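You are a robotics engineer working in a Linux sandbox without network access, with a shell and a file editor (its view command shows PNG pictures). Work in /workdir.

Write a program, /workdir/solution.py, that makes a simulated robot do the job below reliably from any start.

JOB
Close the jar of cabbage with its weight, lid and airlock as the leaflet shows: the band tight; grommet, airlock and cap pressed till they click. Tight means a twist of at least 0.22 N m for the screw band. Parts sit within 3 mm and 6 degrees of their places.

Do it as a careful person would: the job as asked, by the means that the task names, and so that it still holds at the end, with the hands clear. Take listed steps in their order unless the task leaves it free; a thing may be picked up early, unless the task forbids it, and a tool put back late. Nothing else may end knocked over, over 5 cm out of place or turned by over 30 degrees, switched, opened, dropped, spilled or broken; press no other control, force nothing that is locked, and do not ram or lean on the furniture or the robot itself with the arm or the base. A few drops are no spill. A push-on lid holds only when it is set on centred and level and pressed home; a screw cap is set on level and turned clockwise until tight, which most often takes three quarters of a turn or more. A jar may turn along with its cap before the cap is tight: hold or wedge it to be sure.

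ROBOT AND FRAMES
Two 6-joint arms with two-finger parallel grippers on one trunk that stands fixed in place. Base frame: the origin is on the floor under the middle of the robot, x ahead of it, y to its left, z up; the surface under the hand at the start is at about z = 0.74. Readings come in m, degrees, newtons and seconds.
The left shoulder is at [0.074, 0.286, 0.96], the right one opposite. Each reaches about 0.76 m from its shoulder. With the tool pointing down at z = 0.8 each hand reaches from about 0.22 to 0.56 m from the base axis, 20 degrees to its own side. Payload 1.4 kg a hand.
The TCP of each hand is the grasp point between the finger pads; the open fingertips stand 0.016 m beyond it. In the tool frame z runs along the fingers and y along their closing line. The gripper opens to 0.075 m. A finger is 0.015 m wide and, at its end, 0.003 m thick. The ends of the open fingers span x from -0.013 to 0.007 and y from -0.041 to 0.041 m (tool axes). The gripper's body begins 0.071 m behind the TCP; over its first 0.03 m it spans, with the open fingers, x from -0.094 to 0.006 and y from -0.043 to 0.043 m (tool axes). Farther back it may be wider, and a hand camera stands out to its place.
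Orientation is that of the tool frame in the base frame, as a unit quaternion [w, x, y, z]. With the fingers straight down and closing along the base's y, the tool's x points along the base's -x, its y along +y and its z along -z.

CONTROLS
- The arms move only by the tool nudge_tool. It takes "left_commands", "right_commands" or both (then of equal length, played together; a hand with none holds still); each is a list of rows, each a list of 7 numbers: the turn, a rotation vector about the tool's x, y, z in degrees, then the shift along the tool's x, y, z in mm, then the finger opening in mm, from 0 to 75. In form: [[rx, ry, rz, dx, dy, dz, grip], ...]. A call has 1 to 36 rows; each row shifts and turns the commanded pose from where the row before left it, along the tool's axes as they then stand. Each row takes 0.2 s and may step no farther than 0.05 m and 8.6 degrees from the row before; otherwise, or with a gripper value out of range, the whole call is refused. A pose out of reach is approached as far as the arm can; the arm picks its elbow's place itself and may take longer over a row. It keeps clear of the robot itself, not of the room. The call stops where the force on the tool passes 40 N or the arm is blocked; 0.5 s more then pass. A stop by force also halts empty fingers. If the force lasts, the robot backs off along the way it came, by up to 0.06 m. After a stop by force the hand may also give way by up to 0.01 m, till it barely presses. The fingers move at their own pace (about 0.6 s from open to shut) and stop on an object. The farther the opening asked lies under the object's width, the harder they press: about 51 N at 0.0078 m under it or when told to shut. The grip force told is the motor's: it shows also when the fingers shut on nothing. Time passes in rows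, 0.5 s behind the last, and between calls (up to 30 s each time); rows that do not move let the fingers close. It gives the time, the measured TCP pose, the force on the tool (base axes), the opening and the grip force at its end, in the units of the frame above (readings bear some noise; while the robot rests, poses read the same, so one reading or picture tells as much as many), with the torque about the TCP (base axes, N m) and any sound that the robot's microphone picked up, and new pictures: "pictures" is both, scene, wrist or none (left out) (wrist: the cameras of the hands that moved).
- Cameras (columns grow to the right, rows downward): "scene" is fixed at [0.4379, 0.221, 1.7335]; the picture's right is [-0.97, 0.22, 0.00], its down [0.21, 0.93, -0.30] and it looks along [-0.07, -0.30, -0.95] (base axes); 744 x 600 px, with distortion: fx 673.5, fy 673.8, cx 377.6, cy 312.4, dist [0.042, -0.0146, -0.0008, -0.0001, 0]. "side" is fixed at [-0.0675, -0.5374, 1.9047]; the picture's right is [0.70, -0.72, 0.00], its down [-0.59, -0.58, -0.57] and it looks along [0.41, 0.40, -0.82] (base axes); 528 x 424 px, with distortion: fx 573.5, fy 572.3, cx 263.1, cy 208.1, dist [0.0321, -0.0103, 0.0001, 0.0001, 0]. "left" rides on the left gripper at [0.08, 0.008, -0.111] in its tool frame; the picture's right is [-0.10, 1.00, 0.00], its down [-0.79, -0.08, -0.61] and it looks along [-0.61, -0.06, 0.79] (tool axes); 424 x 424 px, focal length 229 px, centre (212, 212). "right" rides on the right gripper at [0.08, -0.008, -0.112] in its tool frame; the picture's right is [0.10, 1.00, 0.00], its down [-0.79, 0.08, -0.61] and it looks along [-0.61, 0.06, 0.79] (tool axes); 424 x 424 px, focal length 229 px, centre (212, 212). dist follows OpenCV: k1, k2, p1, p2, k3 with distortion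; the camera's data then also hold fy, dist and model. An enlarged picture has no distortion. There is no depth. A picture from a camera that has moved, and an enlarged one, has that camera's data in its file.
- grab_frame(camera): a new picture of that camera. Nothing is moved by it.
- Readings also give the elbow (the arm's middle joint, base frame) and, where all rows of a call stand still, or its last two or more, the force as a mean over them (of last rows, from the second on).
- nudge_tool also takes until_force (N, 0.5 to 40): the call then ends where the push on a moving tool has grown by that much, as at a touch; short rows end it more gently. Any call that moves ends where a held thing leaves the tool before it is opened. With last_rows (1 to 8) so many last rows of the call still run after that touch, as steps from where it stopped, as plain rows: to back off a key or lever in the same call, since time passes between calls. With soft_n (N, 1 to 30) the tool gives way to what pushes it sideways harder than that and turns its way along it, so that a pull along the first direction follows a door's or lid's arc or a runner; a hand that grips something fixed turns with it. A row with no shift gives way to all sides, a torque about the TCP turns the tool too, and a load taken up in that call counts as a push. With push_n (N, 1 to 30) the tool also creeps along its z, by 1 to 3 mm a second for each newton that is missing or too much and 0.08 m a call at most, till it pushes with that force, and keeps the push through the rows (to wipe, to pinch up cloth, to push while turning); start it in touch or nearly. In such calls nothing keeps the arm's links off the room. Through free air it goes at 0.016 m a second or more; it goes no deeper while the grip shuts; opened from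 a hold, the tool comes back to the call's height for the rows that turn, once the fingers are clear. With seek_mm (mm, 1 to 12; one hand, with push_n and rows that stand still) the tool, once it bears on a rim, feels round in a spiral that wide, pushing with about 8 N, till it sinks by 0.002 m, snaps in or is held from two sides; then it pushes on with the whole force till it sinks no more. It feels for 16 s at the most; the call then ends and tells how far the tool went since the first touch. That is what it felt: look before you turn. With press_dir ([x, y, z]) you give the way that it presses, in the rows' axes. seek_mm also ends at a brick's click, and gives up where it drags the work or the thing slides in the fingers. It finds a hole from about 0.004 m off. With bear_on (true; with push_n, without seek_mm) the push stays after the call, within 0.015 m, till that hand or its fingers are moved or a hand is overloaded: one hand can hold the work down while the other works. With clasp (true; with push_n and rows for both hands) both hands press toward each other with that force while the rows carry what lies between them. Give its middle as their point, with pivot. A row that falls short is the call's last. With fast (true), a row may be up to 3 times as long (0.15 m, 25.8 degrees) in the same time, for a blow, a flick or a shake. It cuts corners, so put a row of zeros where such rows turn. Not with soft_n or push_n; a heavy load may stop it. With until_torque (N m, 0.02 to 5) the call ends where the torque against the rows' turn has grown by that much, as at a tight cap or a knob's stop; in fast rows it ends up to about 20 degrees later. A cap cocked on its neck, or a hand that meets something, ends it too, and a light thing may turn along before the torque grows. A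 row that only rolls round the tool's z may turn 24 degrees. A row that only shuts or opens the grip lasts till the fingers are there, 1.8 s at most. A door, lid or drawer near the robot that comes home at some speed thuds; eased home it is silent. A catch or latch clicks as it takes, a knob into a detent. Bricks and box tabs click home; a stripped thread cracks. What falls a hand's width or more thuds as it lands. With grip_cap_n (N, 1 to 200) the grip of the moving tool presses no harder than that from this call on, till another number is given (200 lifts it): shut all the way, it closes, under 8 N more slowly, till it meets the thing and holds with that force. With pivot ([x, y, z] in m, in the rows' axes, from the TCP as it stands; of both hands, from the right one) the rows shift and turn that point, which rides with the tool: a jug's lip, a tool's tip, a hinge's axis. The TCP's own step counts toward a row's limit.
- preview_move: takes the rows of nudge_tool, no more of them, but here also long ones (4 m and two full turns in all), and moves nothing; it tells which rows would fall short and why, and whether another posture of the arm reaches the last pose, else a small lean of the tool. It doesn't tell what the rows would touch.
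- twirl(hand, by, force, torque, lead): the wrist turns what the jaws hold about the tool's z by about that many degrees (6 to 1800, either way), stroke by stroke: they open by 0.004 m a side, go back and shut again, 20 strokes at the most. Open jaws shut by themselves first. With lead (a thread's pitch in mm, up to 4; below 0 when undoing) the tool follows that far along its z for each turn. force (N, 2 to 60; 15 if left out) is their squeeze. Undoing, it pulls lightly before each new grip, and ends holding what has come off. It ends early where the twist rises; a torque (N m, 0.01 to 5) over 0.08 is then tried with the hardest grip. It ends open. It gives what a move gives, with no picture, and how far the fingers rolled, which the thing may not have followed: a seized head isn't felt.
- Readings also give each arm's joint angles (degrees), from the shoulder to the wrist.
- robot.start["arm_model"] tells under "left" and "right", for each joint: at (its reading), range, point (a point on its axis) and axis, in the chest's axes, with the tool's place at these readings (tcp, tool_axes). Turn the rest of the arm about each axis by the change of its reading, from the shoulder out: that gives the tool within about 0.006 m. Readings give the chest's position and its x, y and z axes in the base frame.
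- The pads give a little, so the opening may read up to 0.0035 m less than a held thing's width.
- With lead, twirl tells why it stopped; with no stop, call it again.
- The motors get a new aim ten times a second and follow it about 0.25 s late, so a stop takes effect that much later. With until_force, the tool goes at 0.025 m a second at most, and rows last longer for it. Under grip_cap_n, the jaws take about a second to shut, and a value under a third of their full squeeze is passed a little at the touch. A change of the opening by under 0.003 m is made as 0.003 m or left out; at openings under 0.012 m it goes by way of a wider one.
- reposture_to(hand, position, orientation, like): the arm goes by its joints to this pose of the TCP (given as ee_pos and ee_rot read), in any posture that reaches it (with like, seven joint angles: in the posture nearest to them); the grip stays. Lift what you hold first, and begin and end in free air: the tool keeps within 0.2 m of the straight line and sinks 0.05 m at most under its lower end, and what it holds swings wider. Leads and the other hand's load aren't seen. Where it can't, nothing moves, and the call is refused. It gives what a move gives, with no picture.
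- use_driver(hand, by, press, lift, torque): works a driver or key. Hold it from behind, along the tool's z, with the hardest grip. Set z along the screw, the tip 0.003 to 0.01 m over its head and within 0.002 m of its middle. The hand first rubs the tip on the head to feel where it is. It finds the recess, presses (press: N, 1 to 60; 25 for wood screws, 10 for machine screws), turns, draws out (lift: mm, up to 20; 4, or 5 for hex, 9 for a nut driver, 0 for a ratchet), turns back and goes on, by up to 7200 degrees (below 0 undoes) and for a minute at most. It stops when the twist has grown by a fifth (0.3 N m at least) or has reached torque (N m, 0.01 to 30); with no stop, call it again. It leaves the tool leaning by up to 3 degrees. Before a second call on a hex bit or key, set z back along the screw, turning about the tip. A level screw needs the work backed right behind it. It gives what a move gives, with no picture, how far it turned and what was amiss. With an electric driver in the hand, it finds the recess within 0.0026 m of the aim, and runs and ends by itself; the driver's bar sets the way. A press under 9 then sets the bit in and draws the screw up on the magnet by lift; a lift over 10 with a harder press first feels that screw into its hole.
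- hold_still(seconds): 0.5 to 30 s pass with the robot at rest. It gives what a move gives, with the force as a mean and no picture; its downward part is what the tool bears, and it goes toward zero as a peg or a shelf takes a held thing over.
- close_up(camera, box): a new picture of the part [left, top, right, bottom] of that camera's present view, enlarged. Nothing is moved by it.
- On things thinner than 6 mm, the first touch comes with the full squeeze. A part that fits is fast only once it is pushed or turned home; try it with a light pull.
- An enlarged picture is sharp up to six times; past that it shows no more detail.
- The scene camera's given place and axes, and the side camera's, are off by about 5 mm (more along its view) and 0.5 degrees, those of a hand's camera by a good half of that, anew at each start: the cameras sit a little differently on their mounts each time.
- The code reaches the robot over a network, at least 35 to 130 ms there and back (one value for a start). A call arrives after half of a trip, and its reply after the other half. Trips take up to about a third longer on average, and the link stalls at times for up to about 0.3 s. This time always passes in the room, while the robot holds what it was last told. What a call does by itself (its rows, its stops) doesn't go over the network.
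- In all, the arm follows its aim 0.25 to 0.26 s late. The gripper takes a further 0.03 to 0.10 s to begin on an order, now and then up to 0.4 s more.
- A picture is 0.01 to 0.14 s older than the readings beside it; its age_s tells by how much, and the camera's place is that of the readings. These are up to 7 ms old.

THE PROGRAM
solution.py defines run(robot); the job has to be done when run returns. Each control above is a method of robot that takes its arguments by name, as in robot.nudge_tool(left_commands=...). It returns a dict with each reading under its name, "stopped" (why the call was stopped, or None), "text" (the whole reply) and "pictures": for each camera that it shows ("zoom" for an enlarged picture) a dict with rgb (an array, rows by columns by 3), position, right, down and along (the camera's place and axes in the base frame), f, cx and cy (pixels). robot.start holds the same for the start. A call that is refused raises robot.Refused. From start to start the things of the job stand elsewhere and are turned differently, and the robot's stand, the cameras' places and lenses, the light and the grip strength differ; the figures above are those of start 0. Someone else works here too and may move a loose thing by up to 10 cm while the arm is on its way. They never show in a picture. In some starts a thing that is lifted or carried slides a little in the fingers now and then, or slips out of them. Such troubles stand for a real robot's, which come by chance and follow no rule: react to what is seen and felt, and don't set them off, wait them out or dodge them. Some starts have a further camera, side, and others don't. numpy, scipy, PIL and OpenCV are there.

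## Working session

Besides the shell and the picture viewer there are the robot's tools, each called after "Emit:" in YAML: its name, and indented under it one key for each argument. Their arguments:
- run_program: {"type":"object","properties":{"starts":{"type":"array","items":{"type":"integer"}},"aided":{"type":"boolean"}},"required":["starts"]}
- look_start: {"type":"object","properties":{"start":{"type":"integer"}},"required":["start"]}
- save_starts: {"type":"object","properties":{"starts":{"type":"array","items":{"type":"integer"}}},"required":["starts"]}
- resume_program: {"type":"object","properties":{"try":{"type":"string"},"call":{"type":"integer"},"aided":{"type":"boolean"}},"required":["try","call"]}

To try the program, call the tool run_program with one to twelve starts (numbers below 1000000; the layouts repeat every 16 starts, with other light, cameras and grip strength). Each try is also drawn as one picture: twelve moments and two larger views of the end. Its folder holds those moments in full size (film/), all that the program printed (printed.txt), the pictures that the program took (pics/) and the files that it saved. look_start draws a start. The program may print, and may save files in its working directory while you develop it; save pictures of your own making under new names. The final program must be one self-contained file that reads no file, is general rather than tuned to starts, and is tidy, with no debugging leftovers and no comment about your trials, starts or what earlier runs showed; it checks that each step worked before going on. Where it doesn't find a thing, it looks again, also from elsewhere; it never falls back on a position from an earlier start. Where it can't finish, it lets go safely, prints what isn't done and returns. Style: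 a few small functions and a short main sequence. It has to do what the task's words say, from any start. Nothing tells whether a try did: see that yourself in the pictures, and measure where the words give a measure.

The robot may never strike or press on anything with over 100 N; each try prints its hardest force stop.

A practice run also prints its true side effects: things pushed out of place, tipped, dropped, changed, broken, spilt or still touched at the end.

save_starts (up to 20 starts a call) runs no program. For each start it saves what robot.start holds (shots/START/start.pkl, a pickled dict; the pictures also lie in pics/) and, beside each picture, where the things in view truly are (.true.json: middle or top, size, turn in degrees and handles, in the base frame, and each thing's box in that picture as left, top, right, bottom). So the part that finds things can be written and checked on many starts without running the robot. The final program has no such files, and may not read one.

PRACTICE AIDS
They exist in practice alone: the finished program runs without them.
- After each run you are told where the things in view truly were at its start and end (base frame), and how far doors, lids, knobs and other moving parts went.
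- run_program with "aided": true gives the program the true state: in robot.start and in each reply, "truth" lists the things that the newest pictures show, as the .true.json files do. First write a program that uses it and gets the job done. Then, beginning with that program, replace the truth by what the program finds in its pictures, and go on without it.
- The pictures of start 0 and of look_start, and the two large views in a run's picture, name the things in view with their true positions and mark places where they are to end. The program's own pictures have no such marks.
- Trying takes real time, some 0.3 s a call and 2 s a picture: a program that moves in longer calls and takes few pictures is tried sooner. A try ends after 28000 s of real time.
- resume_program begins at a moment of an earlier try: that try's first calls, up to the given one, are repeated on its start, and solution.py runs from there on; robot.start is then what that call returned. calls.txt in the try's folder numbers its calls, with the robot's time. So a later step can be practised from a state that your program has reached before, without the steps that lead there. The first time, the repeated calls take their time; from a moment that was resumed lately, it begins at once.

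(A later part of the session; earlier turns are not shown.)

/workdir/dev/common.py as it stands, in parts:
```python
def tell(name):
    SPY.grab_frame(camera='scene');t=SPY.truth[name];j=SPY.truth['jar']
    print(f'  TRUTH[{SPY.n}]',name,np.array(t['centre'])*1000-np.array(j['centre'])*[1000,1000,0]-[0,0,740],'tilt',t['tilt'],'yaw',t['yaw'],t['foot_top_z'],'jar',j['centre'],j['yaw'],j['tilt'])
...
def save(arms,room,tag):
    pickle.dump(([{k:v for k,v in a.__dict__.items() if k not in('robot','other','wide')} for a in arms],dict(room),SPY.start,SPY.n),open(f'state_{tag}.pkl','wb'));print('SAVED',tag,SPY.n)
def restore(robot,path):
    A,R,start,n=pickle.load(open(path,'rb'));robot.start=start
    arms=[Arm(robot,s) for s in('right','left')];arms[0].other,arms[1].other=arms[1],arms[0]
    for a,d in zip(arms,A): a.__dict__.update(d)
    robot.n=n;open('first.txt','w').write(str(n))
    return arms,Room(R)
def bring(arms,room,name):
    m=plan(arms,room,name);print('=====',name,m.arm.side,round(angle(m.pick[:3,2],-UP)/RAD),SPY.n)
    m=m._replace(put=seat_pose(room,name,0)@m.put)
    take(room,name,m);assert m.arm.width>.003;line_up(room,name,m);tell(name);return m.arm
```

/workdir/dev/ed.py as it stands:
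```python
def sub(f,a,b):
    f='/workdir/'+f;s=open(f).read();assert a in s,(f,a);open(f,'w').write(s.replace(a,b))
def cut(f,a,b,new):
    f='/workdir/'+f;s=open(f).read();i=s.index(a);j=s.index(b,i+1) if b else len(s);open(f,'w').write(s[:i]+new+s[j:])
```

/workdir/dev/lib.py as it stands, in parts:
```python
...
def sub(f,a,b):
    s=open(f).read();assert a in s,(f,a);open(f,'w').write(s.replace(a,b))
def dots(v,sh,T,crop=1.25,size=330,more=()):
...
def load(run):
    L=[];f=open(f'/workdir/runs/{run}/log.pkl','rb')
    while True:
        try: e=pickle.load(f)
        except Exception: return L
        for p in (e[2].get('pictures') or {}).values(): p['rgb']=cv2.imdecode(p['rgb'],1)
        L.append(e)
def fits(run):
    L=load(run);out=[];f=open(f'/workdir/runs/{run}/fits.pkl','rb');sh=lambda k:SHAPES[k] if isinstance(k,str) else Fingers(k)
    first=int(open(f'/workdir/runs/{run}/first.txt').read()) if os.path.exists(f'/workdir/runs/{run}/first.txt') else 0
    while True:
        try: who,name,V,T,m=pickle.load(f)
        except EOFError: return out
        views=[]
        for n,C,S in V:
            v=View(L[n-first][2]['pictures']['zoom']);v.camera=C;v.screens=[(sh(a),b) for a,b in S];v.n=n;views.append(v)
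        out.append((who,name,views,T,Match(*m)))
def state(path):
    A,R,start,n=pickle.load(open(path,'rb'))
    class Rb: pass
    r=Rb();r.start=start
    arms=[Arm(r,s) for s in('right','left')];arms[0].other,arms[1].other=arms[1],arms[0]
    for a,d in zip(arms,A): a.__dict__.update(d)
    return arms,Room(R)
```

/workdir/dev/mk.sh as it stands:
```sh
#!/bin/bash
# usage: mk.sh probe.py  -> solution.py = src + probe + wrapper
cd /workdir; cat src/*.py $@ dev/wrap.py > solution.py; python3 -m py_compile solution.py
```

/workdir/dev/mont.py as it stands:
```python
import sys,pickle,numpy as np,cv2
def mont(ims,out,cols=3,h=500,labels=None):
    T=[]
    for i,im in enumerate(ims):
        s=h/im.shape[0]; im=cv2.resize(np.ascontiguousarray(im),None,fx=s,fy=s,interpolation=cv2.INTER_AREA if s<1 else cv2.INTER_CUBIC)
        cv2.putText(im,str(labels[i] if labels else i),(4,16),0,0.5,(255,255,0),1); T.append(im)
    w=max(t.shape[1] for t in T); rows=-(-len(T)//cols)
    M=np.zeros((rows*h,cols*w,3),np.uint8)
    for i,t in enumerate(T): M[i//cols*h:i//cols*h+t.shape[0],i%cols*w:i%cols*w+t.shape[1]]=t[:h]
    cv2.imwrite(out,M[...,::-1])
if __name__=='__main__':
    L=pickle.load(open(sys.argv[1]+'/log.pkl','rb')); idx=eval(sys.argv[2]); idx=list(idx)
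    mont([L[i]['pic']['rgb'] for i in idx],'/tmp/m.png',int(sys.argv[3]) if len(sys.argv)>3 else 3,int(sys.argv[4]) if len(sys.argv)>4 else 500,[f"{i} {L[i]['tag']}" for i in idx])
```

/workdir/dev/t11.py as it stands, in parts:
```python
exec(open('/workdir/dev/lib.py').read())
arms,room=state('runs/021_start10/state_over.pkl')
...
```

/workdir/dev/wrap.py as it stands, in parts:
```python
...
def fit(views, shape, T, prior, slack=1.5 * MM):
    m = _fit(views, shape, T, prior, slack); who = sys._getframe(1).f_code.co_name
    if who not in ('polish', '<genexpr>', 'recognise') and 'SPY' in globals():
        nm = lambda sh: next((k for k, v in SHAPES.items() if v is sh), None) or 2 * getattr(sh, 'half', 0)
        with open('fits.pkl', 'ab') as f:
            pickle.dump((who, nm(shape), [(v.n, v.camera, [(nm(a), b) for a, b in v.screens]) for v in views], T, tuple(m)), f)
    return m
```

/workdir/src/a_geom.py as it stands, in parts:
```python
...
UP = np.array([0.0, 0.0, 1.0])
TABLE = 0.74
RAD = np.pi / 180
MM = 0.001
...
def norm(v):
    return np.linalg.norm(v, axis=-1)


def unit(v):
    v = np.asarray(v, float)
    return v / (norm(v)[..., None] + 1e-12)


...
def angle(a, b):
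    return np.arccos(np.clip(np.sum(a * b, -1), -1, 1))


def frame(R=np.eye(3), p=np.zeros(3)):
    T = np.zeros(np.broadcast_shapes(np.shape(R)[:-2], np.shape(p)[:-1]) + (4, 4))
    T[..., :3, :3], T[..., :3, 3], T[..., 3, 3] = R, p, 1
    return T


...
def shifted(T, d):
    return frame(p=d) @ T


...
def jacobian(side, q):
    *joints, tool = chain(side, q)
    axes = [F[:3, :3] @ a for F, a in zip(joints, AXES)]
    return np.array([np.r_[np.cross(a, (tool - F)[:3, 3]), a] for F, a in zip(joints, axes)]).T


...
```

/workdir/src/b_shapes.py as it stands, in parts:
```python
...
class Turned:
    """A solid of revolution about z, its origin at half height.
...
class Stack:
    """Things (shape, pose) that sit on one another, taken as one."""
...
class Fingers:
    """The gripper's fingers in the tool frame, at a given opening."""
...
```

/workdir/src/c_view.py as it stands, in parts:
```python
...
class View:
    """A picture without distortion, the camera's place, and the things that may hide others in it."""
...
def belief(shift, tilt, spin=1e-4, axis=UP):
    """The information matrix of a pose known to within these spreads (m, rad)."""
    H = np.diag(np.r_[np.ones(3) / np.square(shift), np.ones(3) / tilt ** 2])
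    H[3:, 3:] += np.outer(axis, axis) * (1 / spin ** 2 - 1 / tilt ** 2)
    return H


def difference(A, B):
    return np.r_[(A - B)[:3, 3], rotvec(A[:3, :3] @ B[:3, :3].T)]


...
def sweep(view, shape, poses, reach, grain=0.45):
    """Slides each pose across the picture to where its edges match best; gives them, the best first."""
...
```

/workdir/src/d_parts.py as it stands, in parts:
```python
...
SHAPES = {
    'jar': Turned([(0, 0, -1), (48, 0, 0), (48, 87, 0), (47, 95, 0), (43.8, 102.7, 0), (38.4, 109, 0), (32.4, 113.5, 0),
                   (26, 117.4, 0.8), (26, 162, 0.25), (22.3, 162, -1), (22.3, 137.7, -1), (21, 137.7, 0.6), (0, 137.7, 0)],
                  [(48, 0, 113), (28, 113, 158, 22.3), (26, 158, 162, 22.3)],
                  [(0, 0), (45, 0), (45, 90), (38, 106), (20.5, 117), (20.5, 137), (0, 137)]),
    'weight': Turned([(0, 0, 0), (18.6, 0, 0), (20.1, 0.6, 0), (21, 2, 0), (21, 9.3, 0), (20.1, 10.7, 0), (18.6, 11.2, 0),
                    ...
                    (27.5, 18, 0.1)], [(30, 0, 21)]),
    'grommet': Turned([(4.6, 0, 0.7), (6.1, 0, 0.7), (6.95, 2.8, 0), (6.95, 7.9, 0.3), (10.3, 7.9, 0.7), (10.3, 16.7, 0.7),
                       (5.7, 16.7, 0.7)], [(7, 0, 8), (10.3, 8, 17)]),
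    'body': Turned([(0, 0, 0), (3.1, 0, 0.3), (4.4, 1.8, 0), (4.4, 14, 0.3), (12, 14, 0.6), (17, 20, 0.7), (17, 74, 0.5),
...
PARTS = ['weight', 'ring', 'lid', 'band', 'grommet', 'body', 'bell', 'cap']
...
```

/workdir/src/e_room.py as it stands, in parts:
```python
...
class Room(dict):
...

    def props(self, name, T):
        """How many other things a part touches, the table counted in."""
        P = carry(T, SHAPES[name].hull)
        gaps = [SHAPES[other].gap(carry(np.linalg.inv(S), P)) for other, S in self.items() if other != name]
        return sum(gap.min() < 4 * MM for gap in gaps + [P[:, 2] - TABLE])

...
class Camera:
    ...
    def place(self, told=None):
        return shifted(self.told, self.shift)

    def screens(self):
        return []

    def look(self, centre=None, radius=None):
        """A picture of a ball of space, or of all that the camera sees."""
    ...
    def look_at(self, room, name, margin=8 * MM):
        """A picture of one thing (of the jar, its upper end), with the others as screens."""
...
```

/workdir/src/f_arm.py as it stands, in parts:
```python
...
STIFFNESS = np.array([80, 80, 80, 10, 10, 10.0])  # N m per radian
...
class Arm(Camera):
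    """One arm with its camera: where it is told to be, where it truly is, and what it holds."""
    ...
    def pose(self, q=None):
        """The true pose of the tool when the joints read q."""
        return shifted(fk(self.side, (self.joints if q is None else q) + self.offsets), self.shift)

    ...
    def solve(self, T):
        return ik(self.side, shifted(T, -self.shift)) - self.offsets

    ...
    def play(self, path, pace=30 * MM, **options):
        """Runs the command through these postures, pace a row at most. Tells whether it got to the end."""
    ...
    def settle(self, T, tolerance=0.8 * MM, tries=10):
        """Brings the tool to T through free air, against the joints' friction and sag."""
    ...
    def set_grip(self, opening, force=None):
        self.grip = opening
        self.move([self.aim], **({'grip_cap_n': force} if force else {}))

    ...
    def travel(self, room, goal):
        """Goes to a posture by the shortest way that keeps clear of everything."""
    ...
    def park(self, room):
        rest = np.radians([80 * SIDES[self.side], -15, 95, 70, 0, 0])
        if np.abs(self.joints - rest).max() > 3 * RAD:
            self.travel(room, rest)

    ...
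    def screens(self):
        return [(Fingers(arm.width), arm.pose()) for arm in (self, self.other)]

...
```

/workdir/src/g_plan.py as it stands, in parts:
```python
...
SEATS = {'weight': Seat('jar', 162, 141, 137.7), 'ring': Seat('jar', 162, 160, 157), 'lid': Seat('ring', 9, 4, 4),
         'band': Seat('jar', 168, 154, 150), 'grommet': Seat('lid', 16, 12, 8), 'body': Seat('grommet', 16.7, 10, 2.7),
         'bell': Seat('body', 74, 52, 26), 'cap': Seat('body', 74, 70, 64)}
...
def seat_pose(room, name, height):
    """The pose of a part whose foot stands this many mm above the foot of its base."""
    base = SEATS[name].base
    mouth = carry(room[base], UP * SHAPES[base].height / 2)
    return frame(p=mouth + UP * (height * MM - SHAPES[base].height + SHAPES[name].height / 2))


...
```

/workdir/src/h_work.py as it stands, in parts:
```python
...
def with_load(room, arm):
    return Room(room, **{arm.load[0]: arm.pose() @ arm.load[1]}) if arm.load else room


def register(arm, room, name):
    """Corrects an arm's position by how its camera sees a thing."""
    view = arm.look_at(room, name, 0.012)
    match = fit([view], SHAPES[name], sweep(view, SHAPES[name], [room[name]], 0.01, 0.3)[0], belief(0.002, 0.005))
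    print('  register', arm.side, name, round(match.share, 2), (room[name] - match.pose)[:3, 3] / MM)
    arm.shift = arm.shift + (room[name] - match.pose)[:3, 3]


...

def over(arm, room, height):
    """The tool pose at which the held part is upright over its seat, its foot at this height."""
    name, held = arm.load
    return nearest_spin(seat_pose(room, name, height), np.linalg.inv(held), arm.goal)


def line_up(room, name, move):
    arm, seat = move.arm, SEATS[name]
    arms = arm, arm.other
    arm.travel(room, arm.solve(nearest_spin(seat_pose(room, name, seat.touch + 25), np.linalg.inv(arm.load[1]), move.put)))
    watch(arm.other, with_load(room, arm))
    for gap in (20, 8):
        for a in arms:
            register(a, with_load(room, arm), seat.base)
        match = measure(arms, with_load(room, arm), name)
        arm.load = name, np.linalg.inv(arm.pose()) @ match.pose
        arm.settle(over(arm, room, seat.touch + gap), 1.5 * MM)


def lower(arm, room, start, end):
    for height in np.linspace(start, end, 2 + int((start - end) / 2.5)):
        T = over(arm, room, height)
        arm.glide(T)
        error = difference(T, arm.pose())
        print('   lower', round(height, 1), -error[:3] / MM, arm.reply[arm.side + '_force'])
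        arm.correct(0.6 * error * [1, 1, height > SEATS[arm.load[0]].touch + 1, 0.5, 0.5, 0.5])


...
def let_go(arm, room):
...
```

View /tmp/m.png

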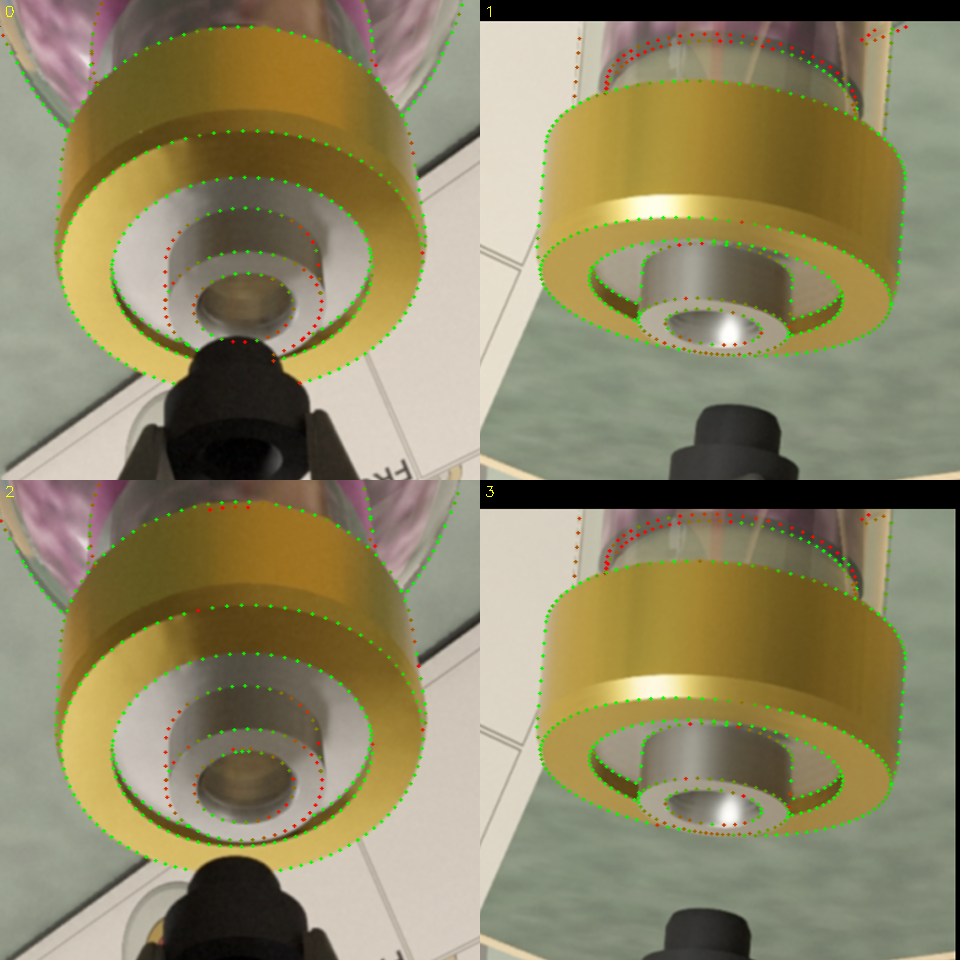

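```bash
cd /workdir && python3 - <<'E'
exec(open('dev/ed.py').read())
sub('src/e_room.py','''    def props(self''','''    def stacked(self):
        """The names of the jar and of the parts on it."""
        return [name for name, T in self.items() if name == 'jar' or name in PARTS and T[2, 3] > TABLE + 0.12
                and norm((T - self['jar'])[:2, 3]) < 0.03]

    def stack(self):
        """The jar with the parts on it as one shape, and its pose, which is at the top one's middle."""
        names = self.stacked()
        top = frame(p=np.r_[self['jar'][:2, 3], max(TABLE + 0.15, *(self[name][2, 3] for name in names))])
        return Stack([(SHAPES[name], np.linalg.inv(top) @ self[name]) for name in names]), top

    def props(self''')
cut('src/h_work.py','def register(','def over(','''def register(arm, room):
    """Corrects an arm's position by how its camera sees the jar."""
    stack, T = room.stack()
    view = arm.look(T[:3, 3] - 0.01 * UP, 0.055)
    tried = sweep(view, stack, [shifted(T, unit(T[:3, 3] - view.eye) * d * MM) for d in (-8, -4, 0, 4, 8)], 0.015, 0.3)
    match = fit([view], stack, tried[0], belief(0.005, 0.01))
    print('  register', arm.side, round(match.share, 2), difference(T, match.pose) / np.repeat([MM, RAD], 3))
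    arm.shift = arm.shift + (T - match.pose)[:3, 3]


def measure(arms, room, name):
    """The pose of a part by both hands' cameras."""
    views, T = [arm.look_at(room, name) for arm in arms], room[name]
    for view in views:
        T = sweep(view, SHAPES[name], [T], 0.004, 0.25)[0]
    match = fit(views, SHAPES[name], T, belief(0.004, 0.1, axis=T[:3, 2]), slack=2.5 * MM)
    match = fit(views, SHAPES[name], match.pose, belief(0.004, 0.1, axis=match.pose[:3, 2]), slack=MM)
    print('  measure', name, round(match.share, 2), difference(match.pose, room[name]) / np.repeat([MM, RAD], 3),
          'off seat', (match.pose - seat_pose(room, name, 0))[:3, 3] / MM, 'tilt', round(angle(match.pose[:3, 2], UP) / RAD, 1))
    return match


''')
sub('src/h_work.py','register(a, with_load(room, arm), seat.base)','register(a, room)')
sub('src/f_arm.py','''        return [(Fingers(arm.width), arm.pose()) for arm in (self, self.other)]''','''        return [(Fingers(arm.width), arm.pose()) for arm in (self, self.other)]''')
sub('dev/wrap.py',"or 2 * getattr(sh, 'half', 0)","or ([(nm(a), b) for a, b in sh.members] if hasattr(sh, 'members') else 2 * getattr(sh, 'half', 0))")
sub('dev/lib.py',"sh=lambda k:SHAPES[k] if isinstance(k,str) else Fingers(k)","sh=shape_of")
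sub('dev/lib.py',"def fits(run):","def shape_of(k): return SHAPES[k] if isinstance(k,str) else Stack([(shape_of(a),b) for a,b in k]) if isinstance(k,list) else Fingers(k)\ndef fits(run):")
E
cat >> dev/lib.py <<'E'
def show(run,pick=lambda who,name,n:True,size=330,cols=4,crop=1.3):
    ims=[];lab=[]
    for who,name,V,T,m in fits(run):
        nm=name if isinstance(name,str) else 'stack' if isinstance(name,list) else 'fingers'
        if pick(who,nm,V[0].n):
            for v in V: ims.append(dots(v,shape_of(name),m.pose,crop=crop,size=size));lab.append(f'{v.n} {who} {nm} {m.share:.2f}')
    mont(ims,'/tmp/m.png',cols,size,lab)
E
cat > dev/phys.py <<'E'
def ft(arm): return np.r_[arm.reply[arm.side+'_force'],arm.reply[arm.side+'_ft_torque']]
def extra(arm): return [l for l in arm.reply['text'].split('\n') if not l.startswith(('left','right','chest','clock'))]
def ramp(arm,name,forces):
    q0=arm.joints;T0=arm.pose()
    for F in forces:
        S=T0.copy();S[2,3]=arm.pose()[2,3];q=arm.solve(S);q=q+jacobian(arm.side,q)[:3].T@(-F*UP)/STIFFNESS
        ok=arm.play([q,q,q],10*MM);print('FF',F,ok,difference(arm.pose(),T0)/np.repeat([MM,RAD],3),ft(arm),arm.width,extra(arm));tell(name)
        if not ok or extra(arm): break
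    arm.play([arm.joints],10*MM)
E
cat > dev/p10.py <<'E'
def run(robot):
    arms,room=restore(robot,'/workdir/runs/017_start10/state_tight.pkl');arm=arms[1]
    let_go(arm,room);room['band']=seat_pose(room,'band',150);arm.park(room)
    sg=Arm.set_grip
    def sg2(s,o,f=None):
        sg(s,o,f)
        if o==0: s.look(s.pose()[:3,3],.03);tell('grommet');print('PIC',SPY.n-1,s.width,s.reply['text'][:0])
    Arm.set_grip=sg2
    name='grommet';s=SEATS[name];arm=bring(arms,room,name);save(arms,room,'over');lower(arm,room,s.touch+6,s.touch-3);tell(name);save(arms,room,'low')
    arm.set_grip(0,200)
    ramp(arm,name,np.arange(2,25,2));save(arms,room,'pressed')
E
dev/mk.sh dev/common.py dev/phys.py dev/p10.py
```

```text
(no output)
```

Emit:
resume_program:
  try: "017_start10"
  call: 379
  aided: true

```text
start 10: the program ran to its end; ended at 526 s after 79 calls; force stops 0; side effects: kraut grommet is still touched; picture: runs/022_start10/film.png
truly, at the start (base frame, m): fermenting jar middle [0.491, 0.033, 0.821], turned 24.0 degrees; clay weight middle [0.485, 0.172, 0.768], turned -84.0 degrees; sealing ring middle [0.454, 0.286, 0.762], turned -164.0 degrees; pierced lid middle [0.393, 0.163, 0.766], turned -84.0 degrees; float bell middle [0.434, -0.144, 0.774], turned 45.0 degrees; screw band middle [0.384, 0.254, 0.768], turned -84.0 degrees; rubber grommet middle [0.394, -0.124, 0.758], turned -90.0 degrees; airlock body middle [0.493, -0.259, 0.757], turned -99.0 degrees; airlock cap middle [0.372, -0.19, 0.764], turned 33.0 degrees; airlock board middle [0.43, -0.16, 0.749], turned -90.0 degrees; lid board middle [0.434, 0.213, 0.749], turned -84.0 degrees
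truly, at the end (base frame, m): fermenting jar middle [0.49, 0.031, 0.821], turned 14.0 degrees; clay weight middle [0.49, 0.032, 0.888], turned -106.0 degrees; pierced lid middle [0.491, 0.032, 0.909], turned -96.0 degrees; float bell middle [0.432, -0.142, 0.774], turned 45.0 degrees; screw band middle [0.49, 0.031, 0.9], turned 68.0 degrees; rubber grommet middle [0.49, 0.029, 0.925], turned -71.0 degrees; airlock body middle [0.493, -0.259, 0.757], turned -99.0 degrees; airlock cap middle [0.37, -0.188, 0.764], turned 33.0 degrees; lid board middle [0.434, 0.213, 0.749], turned -84.0 degrees; airlock leaflet middle [0.729, -0.04, 0.873], turned -86.0 degrees; airlock board middle [0.428, -0.158, 0.749], turned -90.0 degrees
```

```bash
cd /workdir && cut -c1-220 runs/022_start10/out.txt
```

```text
===== grommet left 25 384
grommet seen 0.8596669081292289 [-0.09  1.02  1.37 -0.46 -0.38  0.  ]
 at [ 0.18 -0.22 -0.11 -0.01 -0.06  0.08]
  TRUTH[404] grommet [ -95. -155.   19.] tilt 0 yaw -84.0 [0.75, 0.767] jar [0.49, 0.031, 0.821] 14.0 0
PIC 403 0.0137 
 width 13.7 10.3
 width 13.7
  register left 0.73 [-3.66  3.45  0.4  -0.29 -0.41 -0.  ]
  register right 0.69 [ 0.67  2.35 -0.93  0.27 -0.23 -0.  ]
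  measure grommet 0.53 [ 0.43 -0.52 -2.91  0.41  1.48  0.02] off seat [-5.05  3.36 31.85] tilt 2.3
  register left 0.76 [ 0.66  0.19  0.27 -0.29 -0.46 -0.  ]
  register right 0.69 [ 0.07  0.08 -0.05  0.28 -0.23 -0.  ]
  measure grommet 0.42 [-0.13  0.26 -0.03  1.33 -0.72 -0.  ] off seat [ 1.39 -0.11 37.68] tilt 1.6
  TRUTH[424] grommet [ -1.  -2. 195.] tilt 2 yaw -72.0 [0.926, 0.944] jar [0.49, 0.031, 0.821] 14.0 0
SAVED over 424
   lower 22.0 [-0.39 -0.47  2.14] [1.9, -0.5, 0.9]
   lower 19.8 [-0.32 -0.86  2.09] [2.9, -1.4, 0.3]
   lower 17.5 [-0.33  0.02 -1.07] [1.3, -0.2, -0.1]
   lower 15.2 [-0.14 -0.08  0.69] [0.5, 0.4, 0.2]
   lower 13.0 [-0.04 -0.28  2.93] [1.7, -1.1, 2.2]
  TRUTH[430] grommet [  0.  -2. 185.] tilt 2 yaw -72.0 [0.917, 0.934] jar [0.49, 0.031, 0.821] 14.0 0
SAVED low 430
  TRUTH[433] grommet [  0.  -2. 185.] tilt 2 yaw -72.0 [0.916, 0.934] jar [0.49, 0.031, 0.821] 14.0 0
PIC 432 0.0189 
FF 2 True [-0.99 -0.61 -1.01  0.06  0.13 -0.15] [ 1.7  -0.7   3.5   0.01  0.   -0.01] 0.0189 []
  TRUTH[435] grommet [  0.  -2. 185.] tilt 2 yaw -72.0 [0.916, 0.934] jar [0.49, 0.031, 0.821] 14.0 0
FF 4 True [-0.79  0.2  -1.47 -0.18 -0.02  0.04] [-1.    0.1   3.5  -0.03 -0.01 -0.03] 0.0189 []
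  TRUTH[437] grommet [  0.  -2. 185.] tilt 2 yaw -72.0 [0.916, 0.934] jar [0.49, 0.031, 0.821] 14.0 0
FF 6 True [-1.21  0.01 -1.87 -0.09  0.07 -0.17] [-0.5   0.    5.3  -0.06 -0.02  0.  ] 0.0189 []
  TRUTH[439] grommet [  0.  -2. 185.] tilt 2 yaw -72.0 [0.916, 0.934] jar [0.49, 0.031, 0.821] 14.0 0
FF 8 True [-1.72 -0.29 -2.17 -0.09  0.07 -0.17] [-1.3  -0.1   6.9  -0.06 -0.02  0.01] 0.0189 []
  TRUTH[441] grommet [  0.  -2. 185.] tilt 3 yaw -72.0 [0.916, 0.934] jar [0.49, 0.031, 0.821] 14.0 0
FF 10 True [-1.83 -0.29 -2.58 -0.05  0.17 -0.18] [-2.3   1.3   8.7  -0.07 -0.03  0.  ] 0.0189 []
  TRUTH[443] grommet [  0.  -2. 185.] tilt 3 yaw -72.0 [0.916, 0.934] jar [0.49, 0.031, 0.821] 14.0 0
FF 12 True [-1.94 -0.28 -2.75 -0.2   0.08 -0.24] [ 0.3  -0.1  14.   -0.08  0.    0.01] 0.0189 []
  TRUTH[445] grommet [  0.  -2. 185.] tilt 3 yaw -72.0 [0.916, 0.934] jar [0.49, 0.031, 0.821] 14.0 0
FF 14 True [-2.44  0.02 -3.45 -0.17  0.33 -0.01] [-0.4   0.8  13.6  -0.12  0.04  0.  ] 0.0189 []
  TRUTH[447] grommet [  0.  -2. 185.] tilt 3 yaw -72.0 [0.916, 0.934] jar [0.49, 0.031, 0.821] 14.0 0
FF 16 True [-2.94  0.42 -4.06 -0.08  0.57  0.02] [-1.9   0.7  15.7  -0.12 -0.04  0.  ] 0.0189 []
  TRUTH[449] grommet [  0.  -2. 185.] tilt 3 yaw -72.0 [0.916, 0.934] jar [0.49, 0.031, 0.821] 14.0 0
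FF 18 True [-3.46  0.42 -4.55 -0.02  0.42  0.05] [-0.2   1.3  18.4  -0.12 -0.01 -0.02] 0.0189 []
  TRUTH[451] grommet [  0.  -2. 185.] tilt 3 yaw -72.0 [0.916, 0.934] jar [0.49, 0.031, 0.821] 14.0 0
FF 20 True [-4.78  1.35 -6.03 -0.    0.78  0.  ] [ 0.8   0.2  19.4  -0.15 -0.01 -0.04] 0.0189 []
  TRUTH[453] grommet [  0.  -2. 185.] tilt 3 yaw -71.0 [0.916, 0.934] jar [0.49, 0.031, 0.821] 14.0 0
FF 22 True [-5.29  1.25 -6.84  0.08  1.01  0.03] [-1.3   0.9  21.6  -0.15 -0.03 -0.04] 0.0189 []
  TRUTH[455] grommet [  0.  -2. 185.] tilt 3 yaw -71.0 [0.916, 0.934] jar [0.49, 0.031, 0.821] 14.0 0
FF 24 True [-5.42  1.37 -8.44  0.12  1.12  0.02] [ 0.5   0.3  23.6  -0.19  0.01 -0.02] 0.0189 []
  TRUTH[457] grommet [  0.  -2. 185.] tilt 3 yaw -71.0 [0.916, 0.934] jar [0.49, 0.031, 0.821] 14.0 0
SAVED pressed 458
calls 458 cpu 5
```

```bash
cd /workdir && python3 - <<'E'
exec(open('dev/lib.py').read())
show('022_start10',lambda w,n,k:k>415,size=400,cols=3,crop=1.5)
L=load('022_start10');im=cv2.imread('/tmp/m.png')
a=[cv2.resize(L[k-379][2]['pictures']['zoom']['rgb'][...,::-1],(400,400)) for k in (403,432)]
print([ (i+379,e[0]) for i,e in enumerate(L) if e[0]=='close_up'])
cv2.imwrite('/tmp/m.png',np.vstack([im,np.hstack(a+[a[0]*0])]))
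E
```

```text
[(387, 'close_up'), (388, 'close_up'), (403, 'close_up'), (410, 'close_up'), (411, 'close_up'), (412, 'close_up'), (413, 'close_up'), (418, 'close_up'), (419, 'close_up'), (420, 'close_up'), (421, 'close_up'), (432, 'close_up')]
```

View /tmp/m.png

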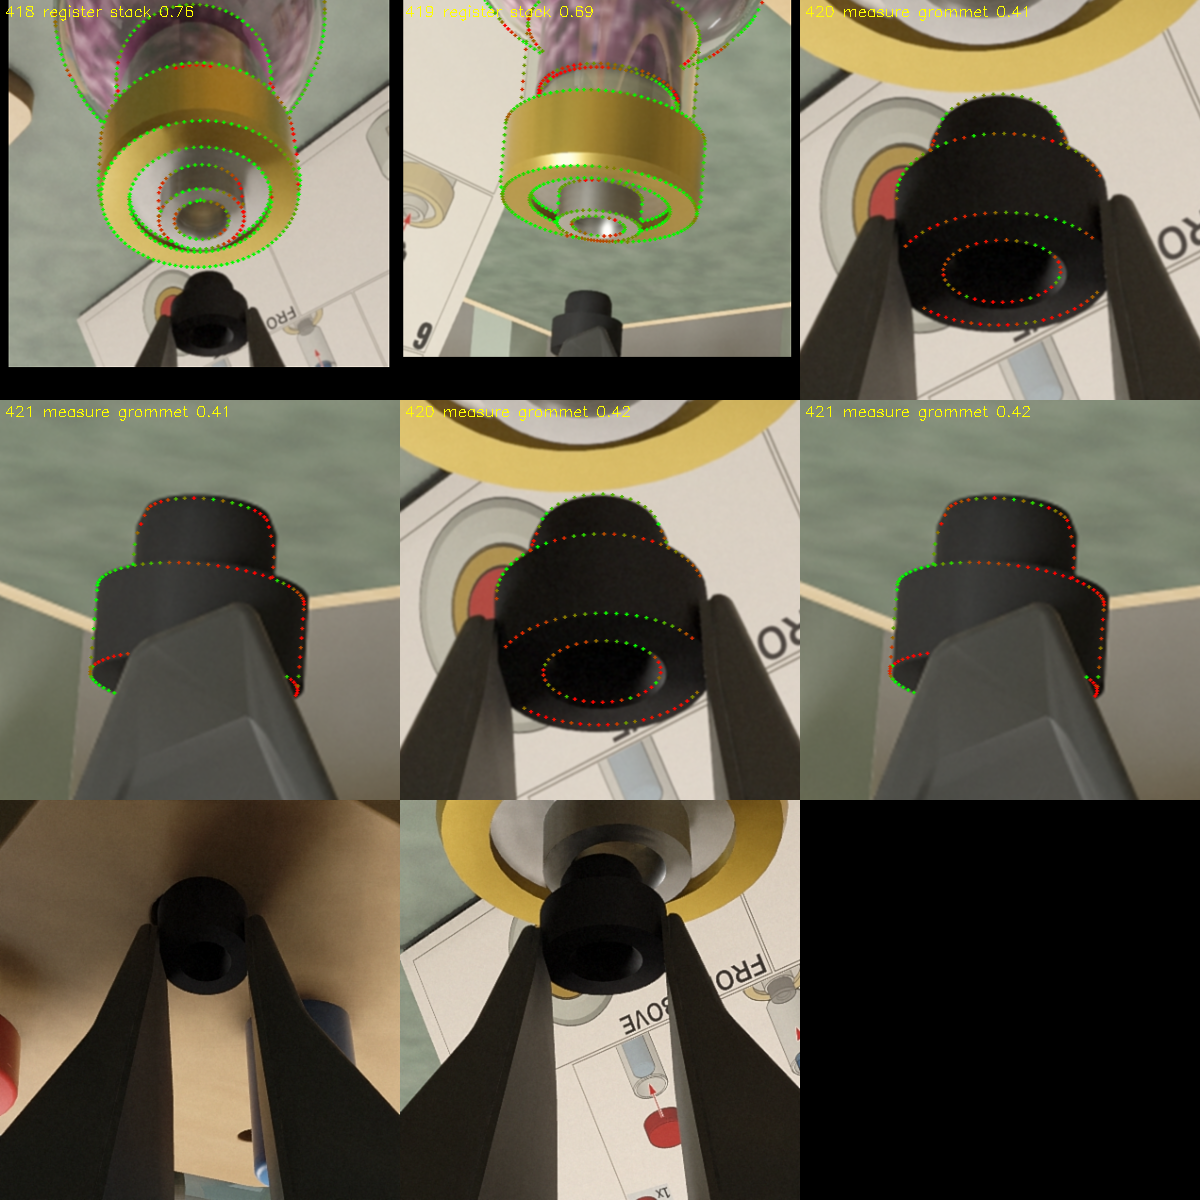

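```bash
cd /workdir && cat > /tmp/a.py <<'E'
exec(open('dev/lib.py').read())
L=load('022_start10');arms,room=state('runs/022_start10/state_low.pkl');arm=arms[1]
st,O=room.stack();ims=[]
for k in (418,420,432):
    v=View(L[k-379][2]['pictures']['zoom']);v.camera=arm.place(v.camera);v.screens=[(Fingers(.02),arm.pose())]
    G=arm.pose()@arm.load[1];v.screens.append((SHAPES['grommet'],G))
    print(k,'grommet predicted',(G-O)[:3,3]/MM)
    if k!=420:
        m=fit([v],st,sweep(v,st,[O],.006,.3)[0],belief(.003,.005));print(' stack',m.share,difference(m.pose,O)/np.repeat([MM,RAD],3));ims.append(dots(v,st,m.pose,crop=1,size=400))
        d=(m.pose-O)[:3,3];v.screens.append((SHAPES['band'],shifted(room['band'],d)))
        m=fit([v],SHAPES['lid'],shifted(room['lid'],d),belief([.002,.002,.0002],.005));print(' lid',m.share,difference(m.pose,shifted(room['lid'],d))/np.repeat([MM,RAD],3));ims.append(dots(v,SHAPES['lid'],m.pose,crop=1,size=400))
    v.screens=v.screens[:1]
    m=fit([v],SHAPES['grommet'],sweep(v,SHAPES['grommet'],[G],.003,.3)[0],belief(.005,.05,axis=G[:3,2]));print(' grommet',m.share,difference(m.pose,G)/np.repeat([MM,RAD],3),'sight',unit(G[:3,3]-v.eye));ims.append(dots(v,SHAPES['grommet'],m.pose,size=400))
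mont(ims,'/tmp/m.png',4,400)
print(L[-2][2].get('truth'))
E
python3 /tmp/a.py
```

```text
418 grommet predicted [ 1.41 -0.15 38.24]
 stack 0.752276637218038 [ 0.01 -0.01 -0.03  0.23  0.37  0.  ]
 lid 0.8615161319438845 [ 0.42  0.35  0.04 -0.03 -0.05 -0.  ]
 grommet 0.7992817595138553 [-1.65  1.42  1.88 -1.65 -0.46 -0.04] sight [ 0.63 -0.53 -0.56]
420 grommet predicted [ 1.39 -0.11 38.08]
 grommet 0.7775388120501723 [-2.36  2.02  2.51 -1.66 -0.51 -0.03] sight [ 0.63 -0.53 -0.56]
432 grommet predicted [ 0.16 -0.85 16.76]
 stack 0.7527688320992266 [ 1.31  0.86  0.   -0.05  0.11  0.  ]
 lid 0.6907061487810702 [ 0.32  0.54  0.05  0.01 -0.02 -0.  ]
 grommet 0.8209768794232843 [-2.14  1.91  2.28 -1.65 -0.34 -0.01] sight [ 0.63 -0.55 -0.55]
[{'name': 'fermenting jar', 'centre': [0.49, 0.031, 0.821], 'size': [0.096, 0.096, 0.162], 'yaw': 14.0, 'tilt': 0, 'foot_top_z': [0.74, 0.902]}, {'name': 'clay weight', 'centre': [0.49, 0.032, 0.888], 'size': [0.042, 0.042, 0.021], 'yaw': -106.0, 'tilt': 0, 'foot_top_z': [0.878, 0.899]}, {'name': 'pierced lid', 'centre': [0.491, 0.032, 0.909], 'size': [0.052, 0.052, 0.016], 'yaw': -96.0, 'tilt': 0, 'foot_top_z': [0.901, 0.917]}, {'name': 'float bell', 'centre': [0.432, -0.142, 0.774], 'size': [0.022, 0.022, 0.032], 'yaw': 45.0, 'tilt': 0, 'foot_top_z': [0.758, 0.79]}, {'name': 'screw band', 'centre': [0.49, 0.031, 0.9], 'size': [0.06, 0.06, 0.021], 'yaw': 68.0, 'tilt': 0, 'foot_top_z': [0.89, 0.911]}, {'name': 'rubber grommet', 'centre': [0.49, 0.029, 0.925], 'size': [0.021, 0.02, 0.017], 'yaw': -71.0, 'tilt': 3, 'foot_top_z': [0.916, 0.934]}, {'name': 'airlock body', 'centre': [0.493, -0.259, 0.757], 'size': [0.034, 0.034, 0.074], 'yaw': -99.0, 'tilt': 90, 'foot_top_z': [0.74, 0.774]}, {'name': 'airlock cap', 'centre': [0.37, -0.188, 0.764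], 'size': [0.041, 0.041, 0.012], 'yaw': 33.0, 'tilt': 0, 'foot_top_z': [0.758, 0.77]}, {'name': 'lid board', 'centre': [0.434, 0.213, 0.749], 'size': [0.18, 0.18, 0.018], 'yaw': -84.0, 'tilt': 0, 'foot_top_z': [0.74, 0.758]}, {'name': 'airlock leaflet', 'centre': [0.729, -0.04, 0.873], 'size': [0.42, 0.193, 0.265], 'yaw': -86.0, 'tilt': 0, 'foot_top_z': [0.74, 1.005]}, {'name': 'airlock board', 'centre': [0.428, -0.158, 0.749], 'size': [0.14, 0.14, 0.018], 'yaw': -90.0, 'tilt': 0, 'foot_top_z': [0.74, 0.758]}]
```

View /tmp/m.png

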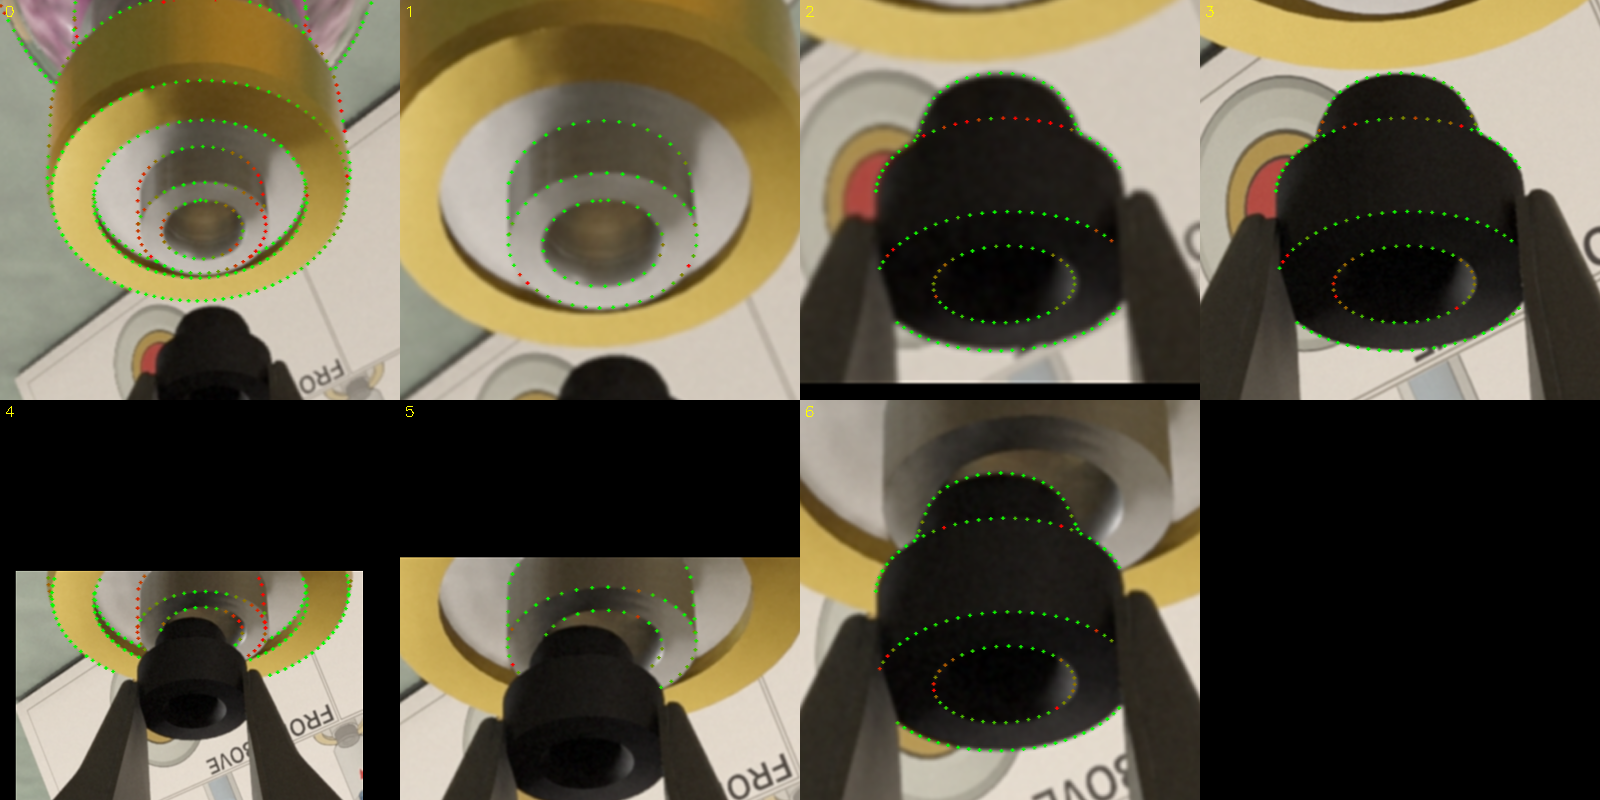

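```bash
cd /workdir
python3 - <<'E'
exec(open('dev/ed.py').read())
cut('src/h_work.py','def register(','def over(','''def register(arm, room, reach):
    """A picture of the top of the jar, by which the arm's position is corrected."""
    stack, T = room.stack()
    view = arm.look(T[:3, 3] + 0.012 * UP, 0.062)
    view.screens += [(SHAPES[a.load[0]], a.pose() @ a.load[1]) for a in (arm, arm.other) if a.load]
    tried = sweep(view, stack, [shifted(T, unit(T[:3, 3] - view.eye) * d * reach) for d in (-0.6, -0.3, 0, 0.3, 0.6)], reach, 0.3)
    match = fit([view], stack, tried[0], belief(0.005, 0.01))
    print('  register', arm.side, round(match.share, 2), difference(T, match.pose) / np.repeat([MM, RAD], 3))
    arm.shift = arm.shift + (T - match.pose)[:3, 3]
    view.camera = arm.place()
    return view


def measure(views, arms, room, name, spread=0.004, tilt=0.1):
    """The pose of a part on or over the jar by the hands' cameras."""
    T = room[name]
    for view, arm in zip(views, arms):
        view.screens = arm.screens() + [(SHAPES[other], room[other]) for other in room.stacked() if other != name]
        T = sweep(view, SHAPES[name], [T], np.max(spread), 0.25)[0] if tilt > 0.05 else T
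    match = fit(views, SHAPES[name], T, belief(spread, tilt, axis=T[:3, 2]), slack=2 * MM if tilt > 0.05 else MM)
    match = fit(views, SHAPES[name], match.pose, belief(spread, tilt, axis=match.pose[:3, 2]), slack=0.7 * MM)
    print('  measure', name, round(match.share, 2), difference(match.pose, room[name]) / np.repeat([MM, RAD], 3),
          'off seat', (match.pose - seat_pose(room, name, 0))[:3, 3] / MM, 'tilt', round(angle(match.pose[:3, 2], UP) / RAD, 1))
    return match


def sight(arm, room, reach):
    """Measures where the held part is with respect to its seat."""
    arms, name = (arm, arm.other), arm.load[0]
    views, base = [register(a, room, reach) for a in arms], SEATS[name].base
    if base != 'jar':
        room[base] = measure(views, arms, with_load(room, arm), base, [MM, MM, 0.3 * MM], 0.01).pose
    arm.load = name, np.linalg.inv(arm.pose()) @ measure(views, arms, with_load(room, arm), name).pose


''')
cut('src/h_work.py','    for gap in (20, 8):','def lower(','''    sight(arm, room, 0.015)
    arm.settle(over(arm, room, seat.touch + 12), 1.5 * MM)
    centre(arm, room)


def centre(arm, room):
    for _ in range(6):
        T = over(arm, room, SEATS[arm.load[0]].touch + 5)
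        arm.settle(T, MM)
        sight(arm, room, 0.005)
        error = difference(over(arm, room, 0), arm.pose())
        if norm(error[:2]) < 0.7 * MM and norm(error[3:5]) < 1.5 * RAD:
            return


''')
sub('src/h_work.py',"    arms = arm, arm.other\n    arm.travel(room, arm.solve(nearest_spin","    arm.travel(room, arm.solve(nearest_spin")
sub('src/d_parts.py','''    'grommet': Turned([(4.6, 0, 0.7), (6.1, 0, 0.7), (6.95, 2.8, 0), (6.95, 7.9, 0.3), (10.3, 7.9, 0.7), (10.3, 16.7, 0.7),
                       (5.7, 16.7, 0.7)], [(7, 0, 8), (10.3, 8, 17)]),''','''    'grommet': Turned([(4.7, 0, 0.7), (6.25, 0, 0.7), (7.1, 2.9, 0), (7.1, 8, 0.3), (10.55, 8, 0.7), (10.55, 17, 0.7),
                       (5.85, 17, 0.7)], [(7, 0, 8), (10.5, 8, 17)]),''')
E
cat > dev/p10.py <<'E'
def run(robot):
    arms,room=restore(robot,'/workdir/runs/022_start10/state_over.pkl');arm=arms[1]
    name='grommet';s=SEATS[name];centre(arm,room);tell(name);lower(arm,room,s.touch+3,s.touch-3);tell(name);save(arms,room,'low')
    arm.set_grip(0,200)
    ramp(arm,name,np.arange(2,25,2));sight(arm,room,.005);save(arms,room,'pressed')
E
dev/mk.sh dev/common.py dev/phys.py dev/p10.py
```

```text
(no output)
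```

Emit:
resume_program:
  try: "022_start10"
  call: 424
  aided: true

```text
start 10: the program ran to its end; ended at 540 s after 58 calls; force stops 0; side effects: kraut grommet is still touched; picture: runs/023_start10/film.png
truly, at the start (base frame, m): fermenting jar middle [0.491, 0.033, 0.821], turned 24.0 degrees; clay weight middle [0.485, 0.172, 0.768], turned -84.0 degrees; sealing ring middle [0.454, 0.286, 0.762], turned -164.0 degrees; pierced lid middle [0.393, 0.163, 0.766], turned -84.0 degrees; float bell middle [0.434, -0.144, 0.774], turned 45.0 degrees; screw band middle [0.384, 0.254, 0.768], turned -84.0 degrees; rubber grommet middle [0.394, -0.124, 0.758], turned -90.0 degrees; airlock body middle [0.493, -0.259, 0.757], turned -99.0 degrees; airlock cap middle [0.372, -0.19, 0.764], turned 33.0 degrees; airlock board middle [0.43, -0.16, 0.749], turned -90.0 degrees; lid board middle [0.434, 0.213, 0.749], turned -84.0 degrees
truly, at the end (base frame, m): fermenting jar middle [0.49, 0.031, 0.821], turned 14.0 degrees; clay weight middle [0.49, 0.032, 0.888], turned -106.0 degrees; pierced lid middle [0.491, 0.032, 0.909], turned -96.0 degrees; float bell middle [0.432, -0.142, 0.774], turned 45.0 degrees; screw band middle [0.49, 0.031, 0.9], turned 68.0 degrees; rubber grommet middle [0.491, 0.032, 0.918], turned -71.0 degrees; airlock body middle [0.493, -0.259, 0.757], turned -99.0 degrees; airlock cap middle [0.37, -0.188, 0.764], turned 33.0 degrees; lid board middle [0.434, 0.213, 0.749], turned -84.0 degrees; airlock leaflet middle [0.729, -0.04, 0.873], turned -86.0 degrees; airlock board middle [0.428, -0.158, 0.749], turned -90.0 degrees
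```

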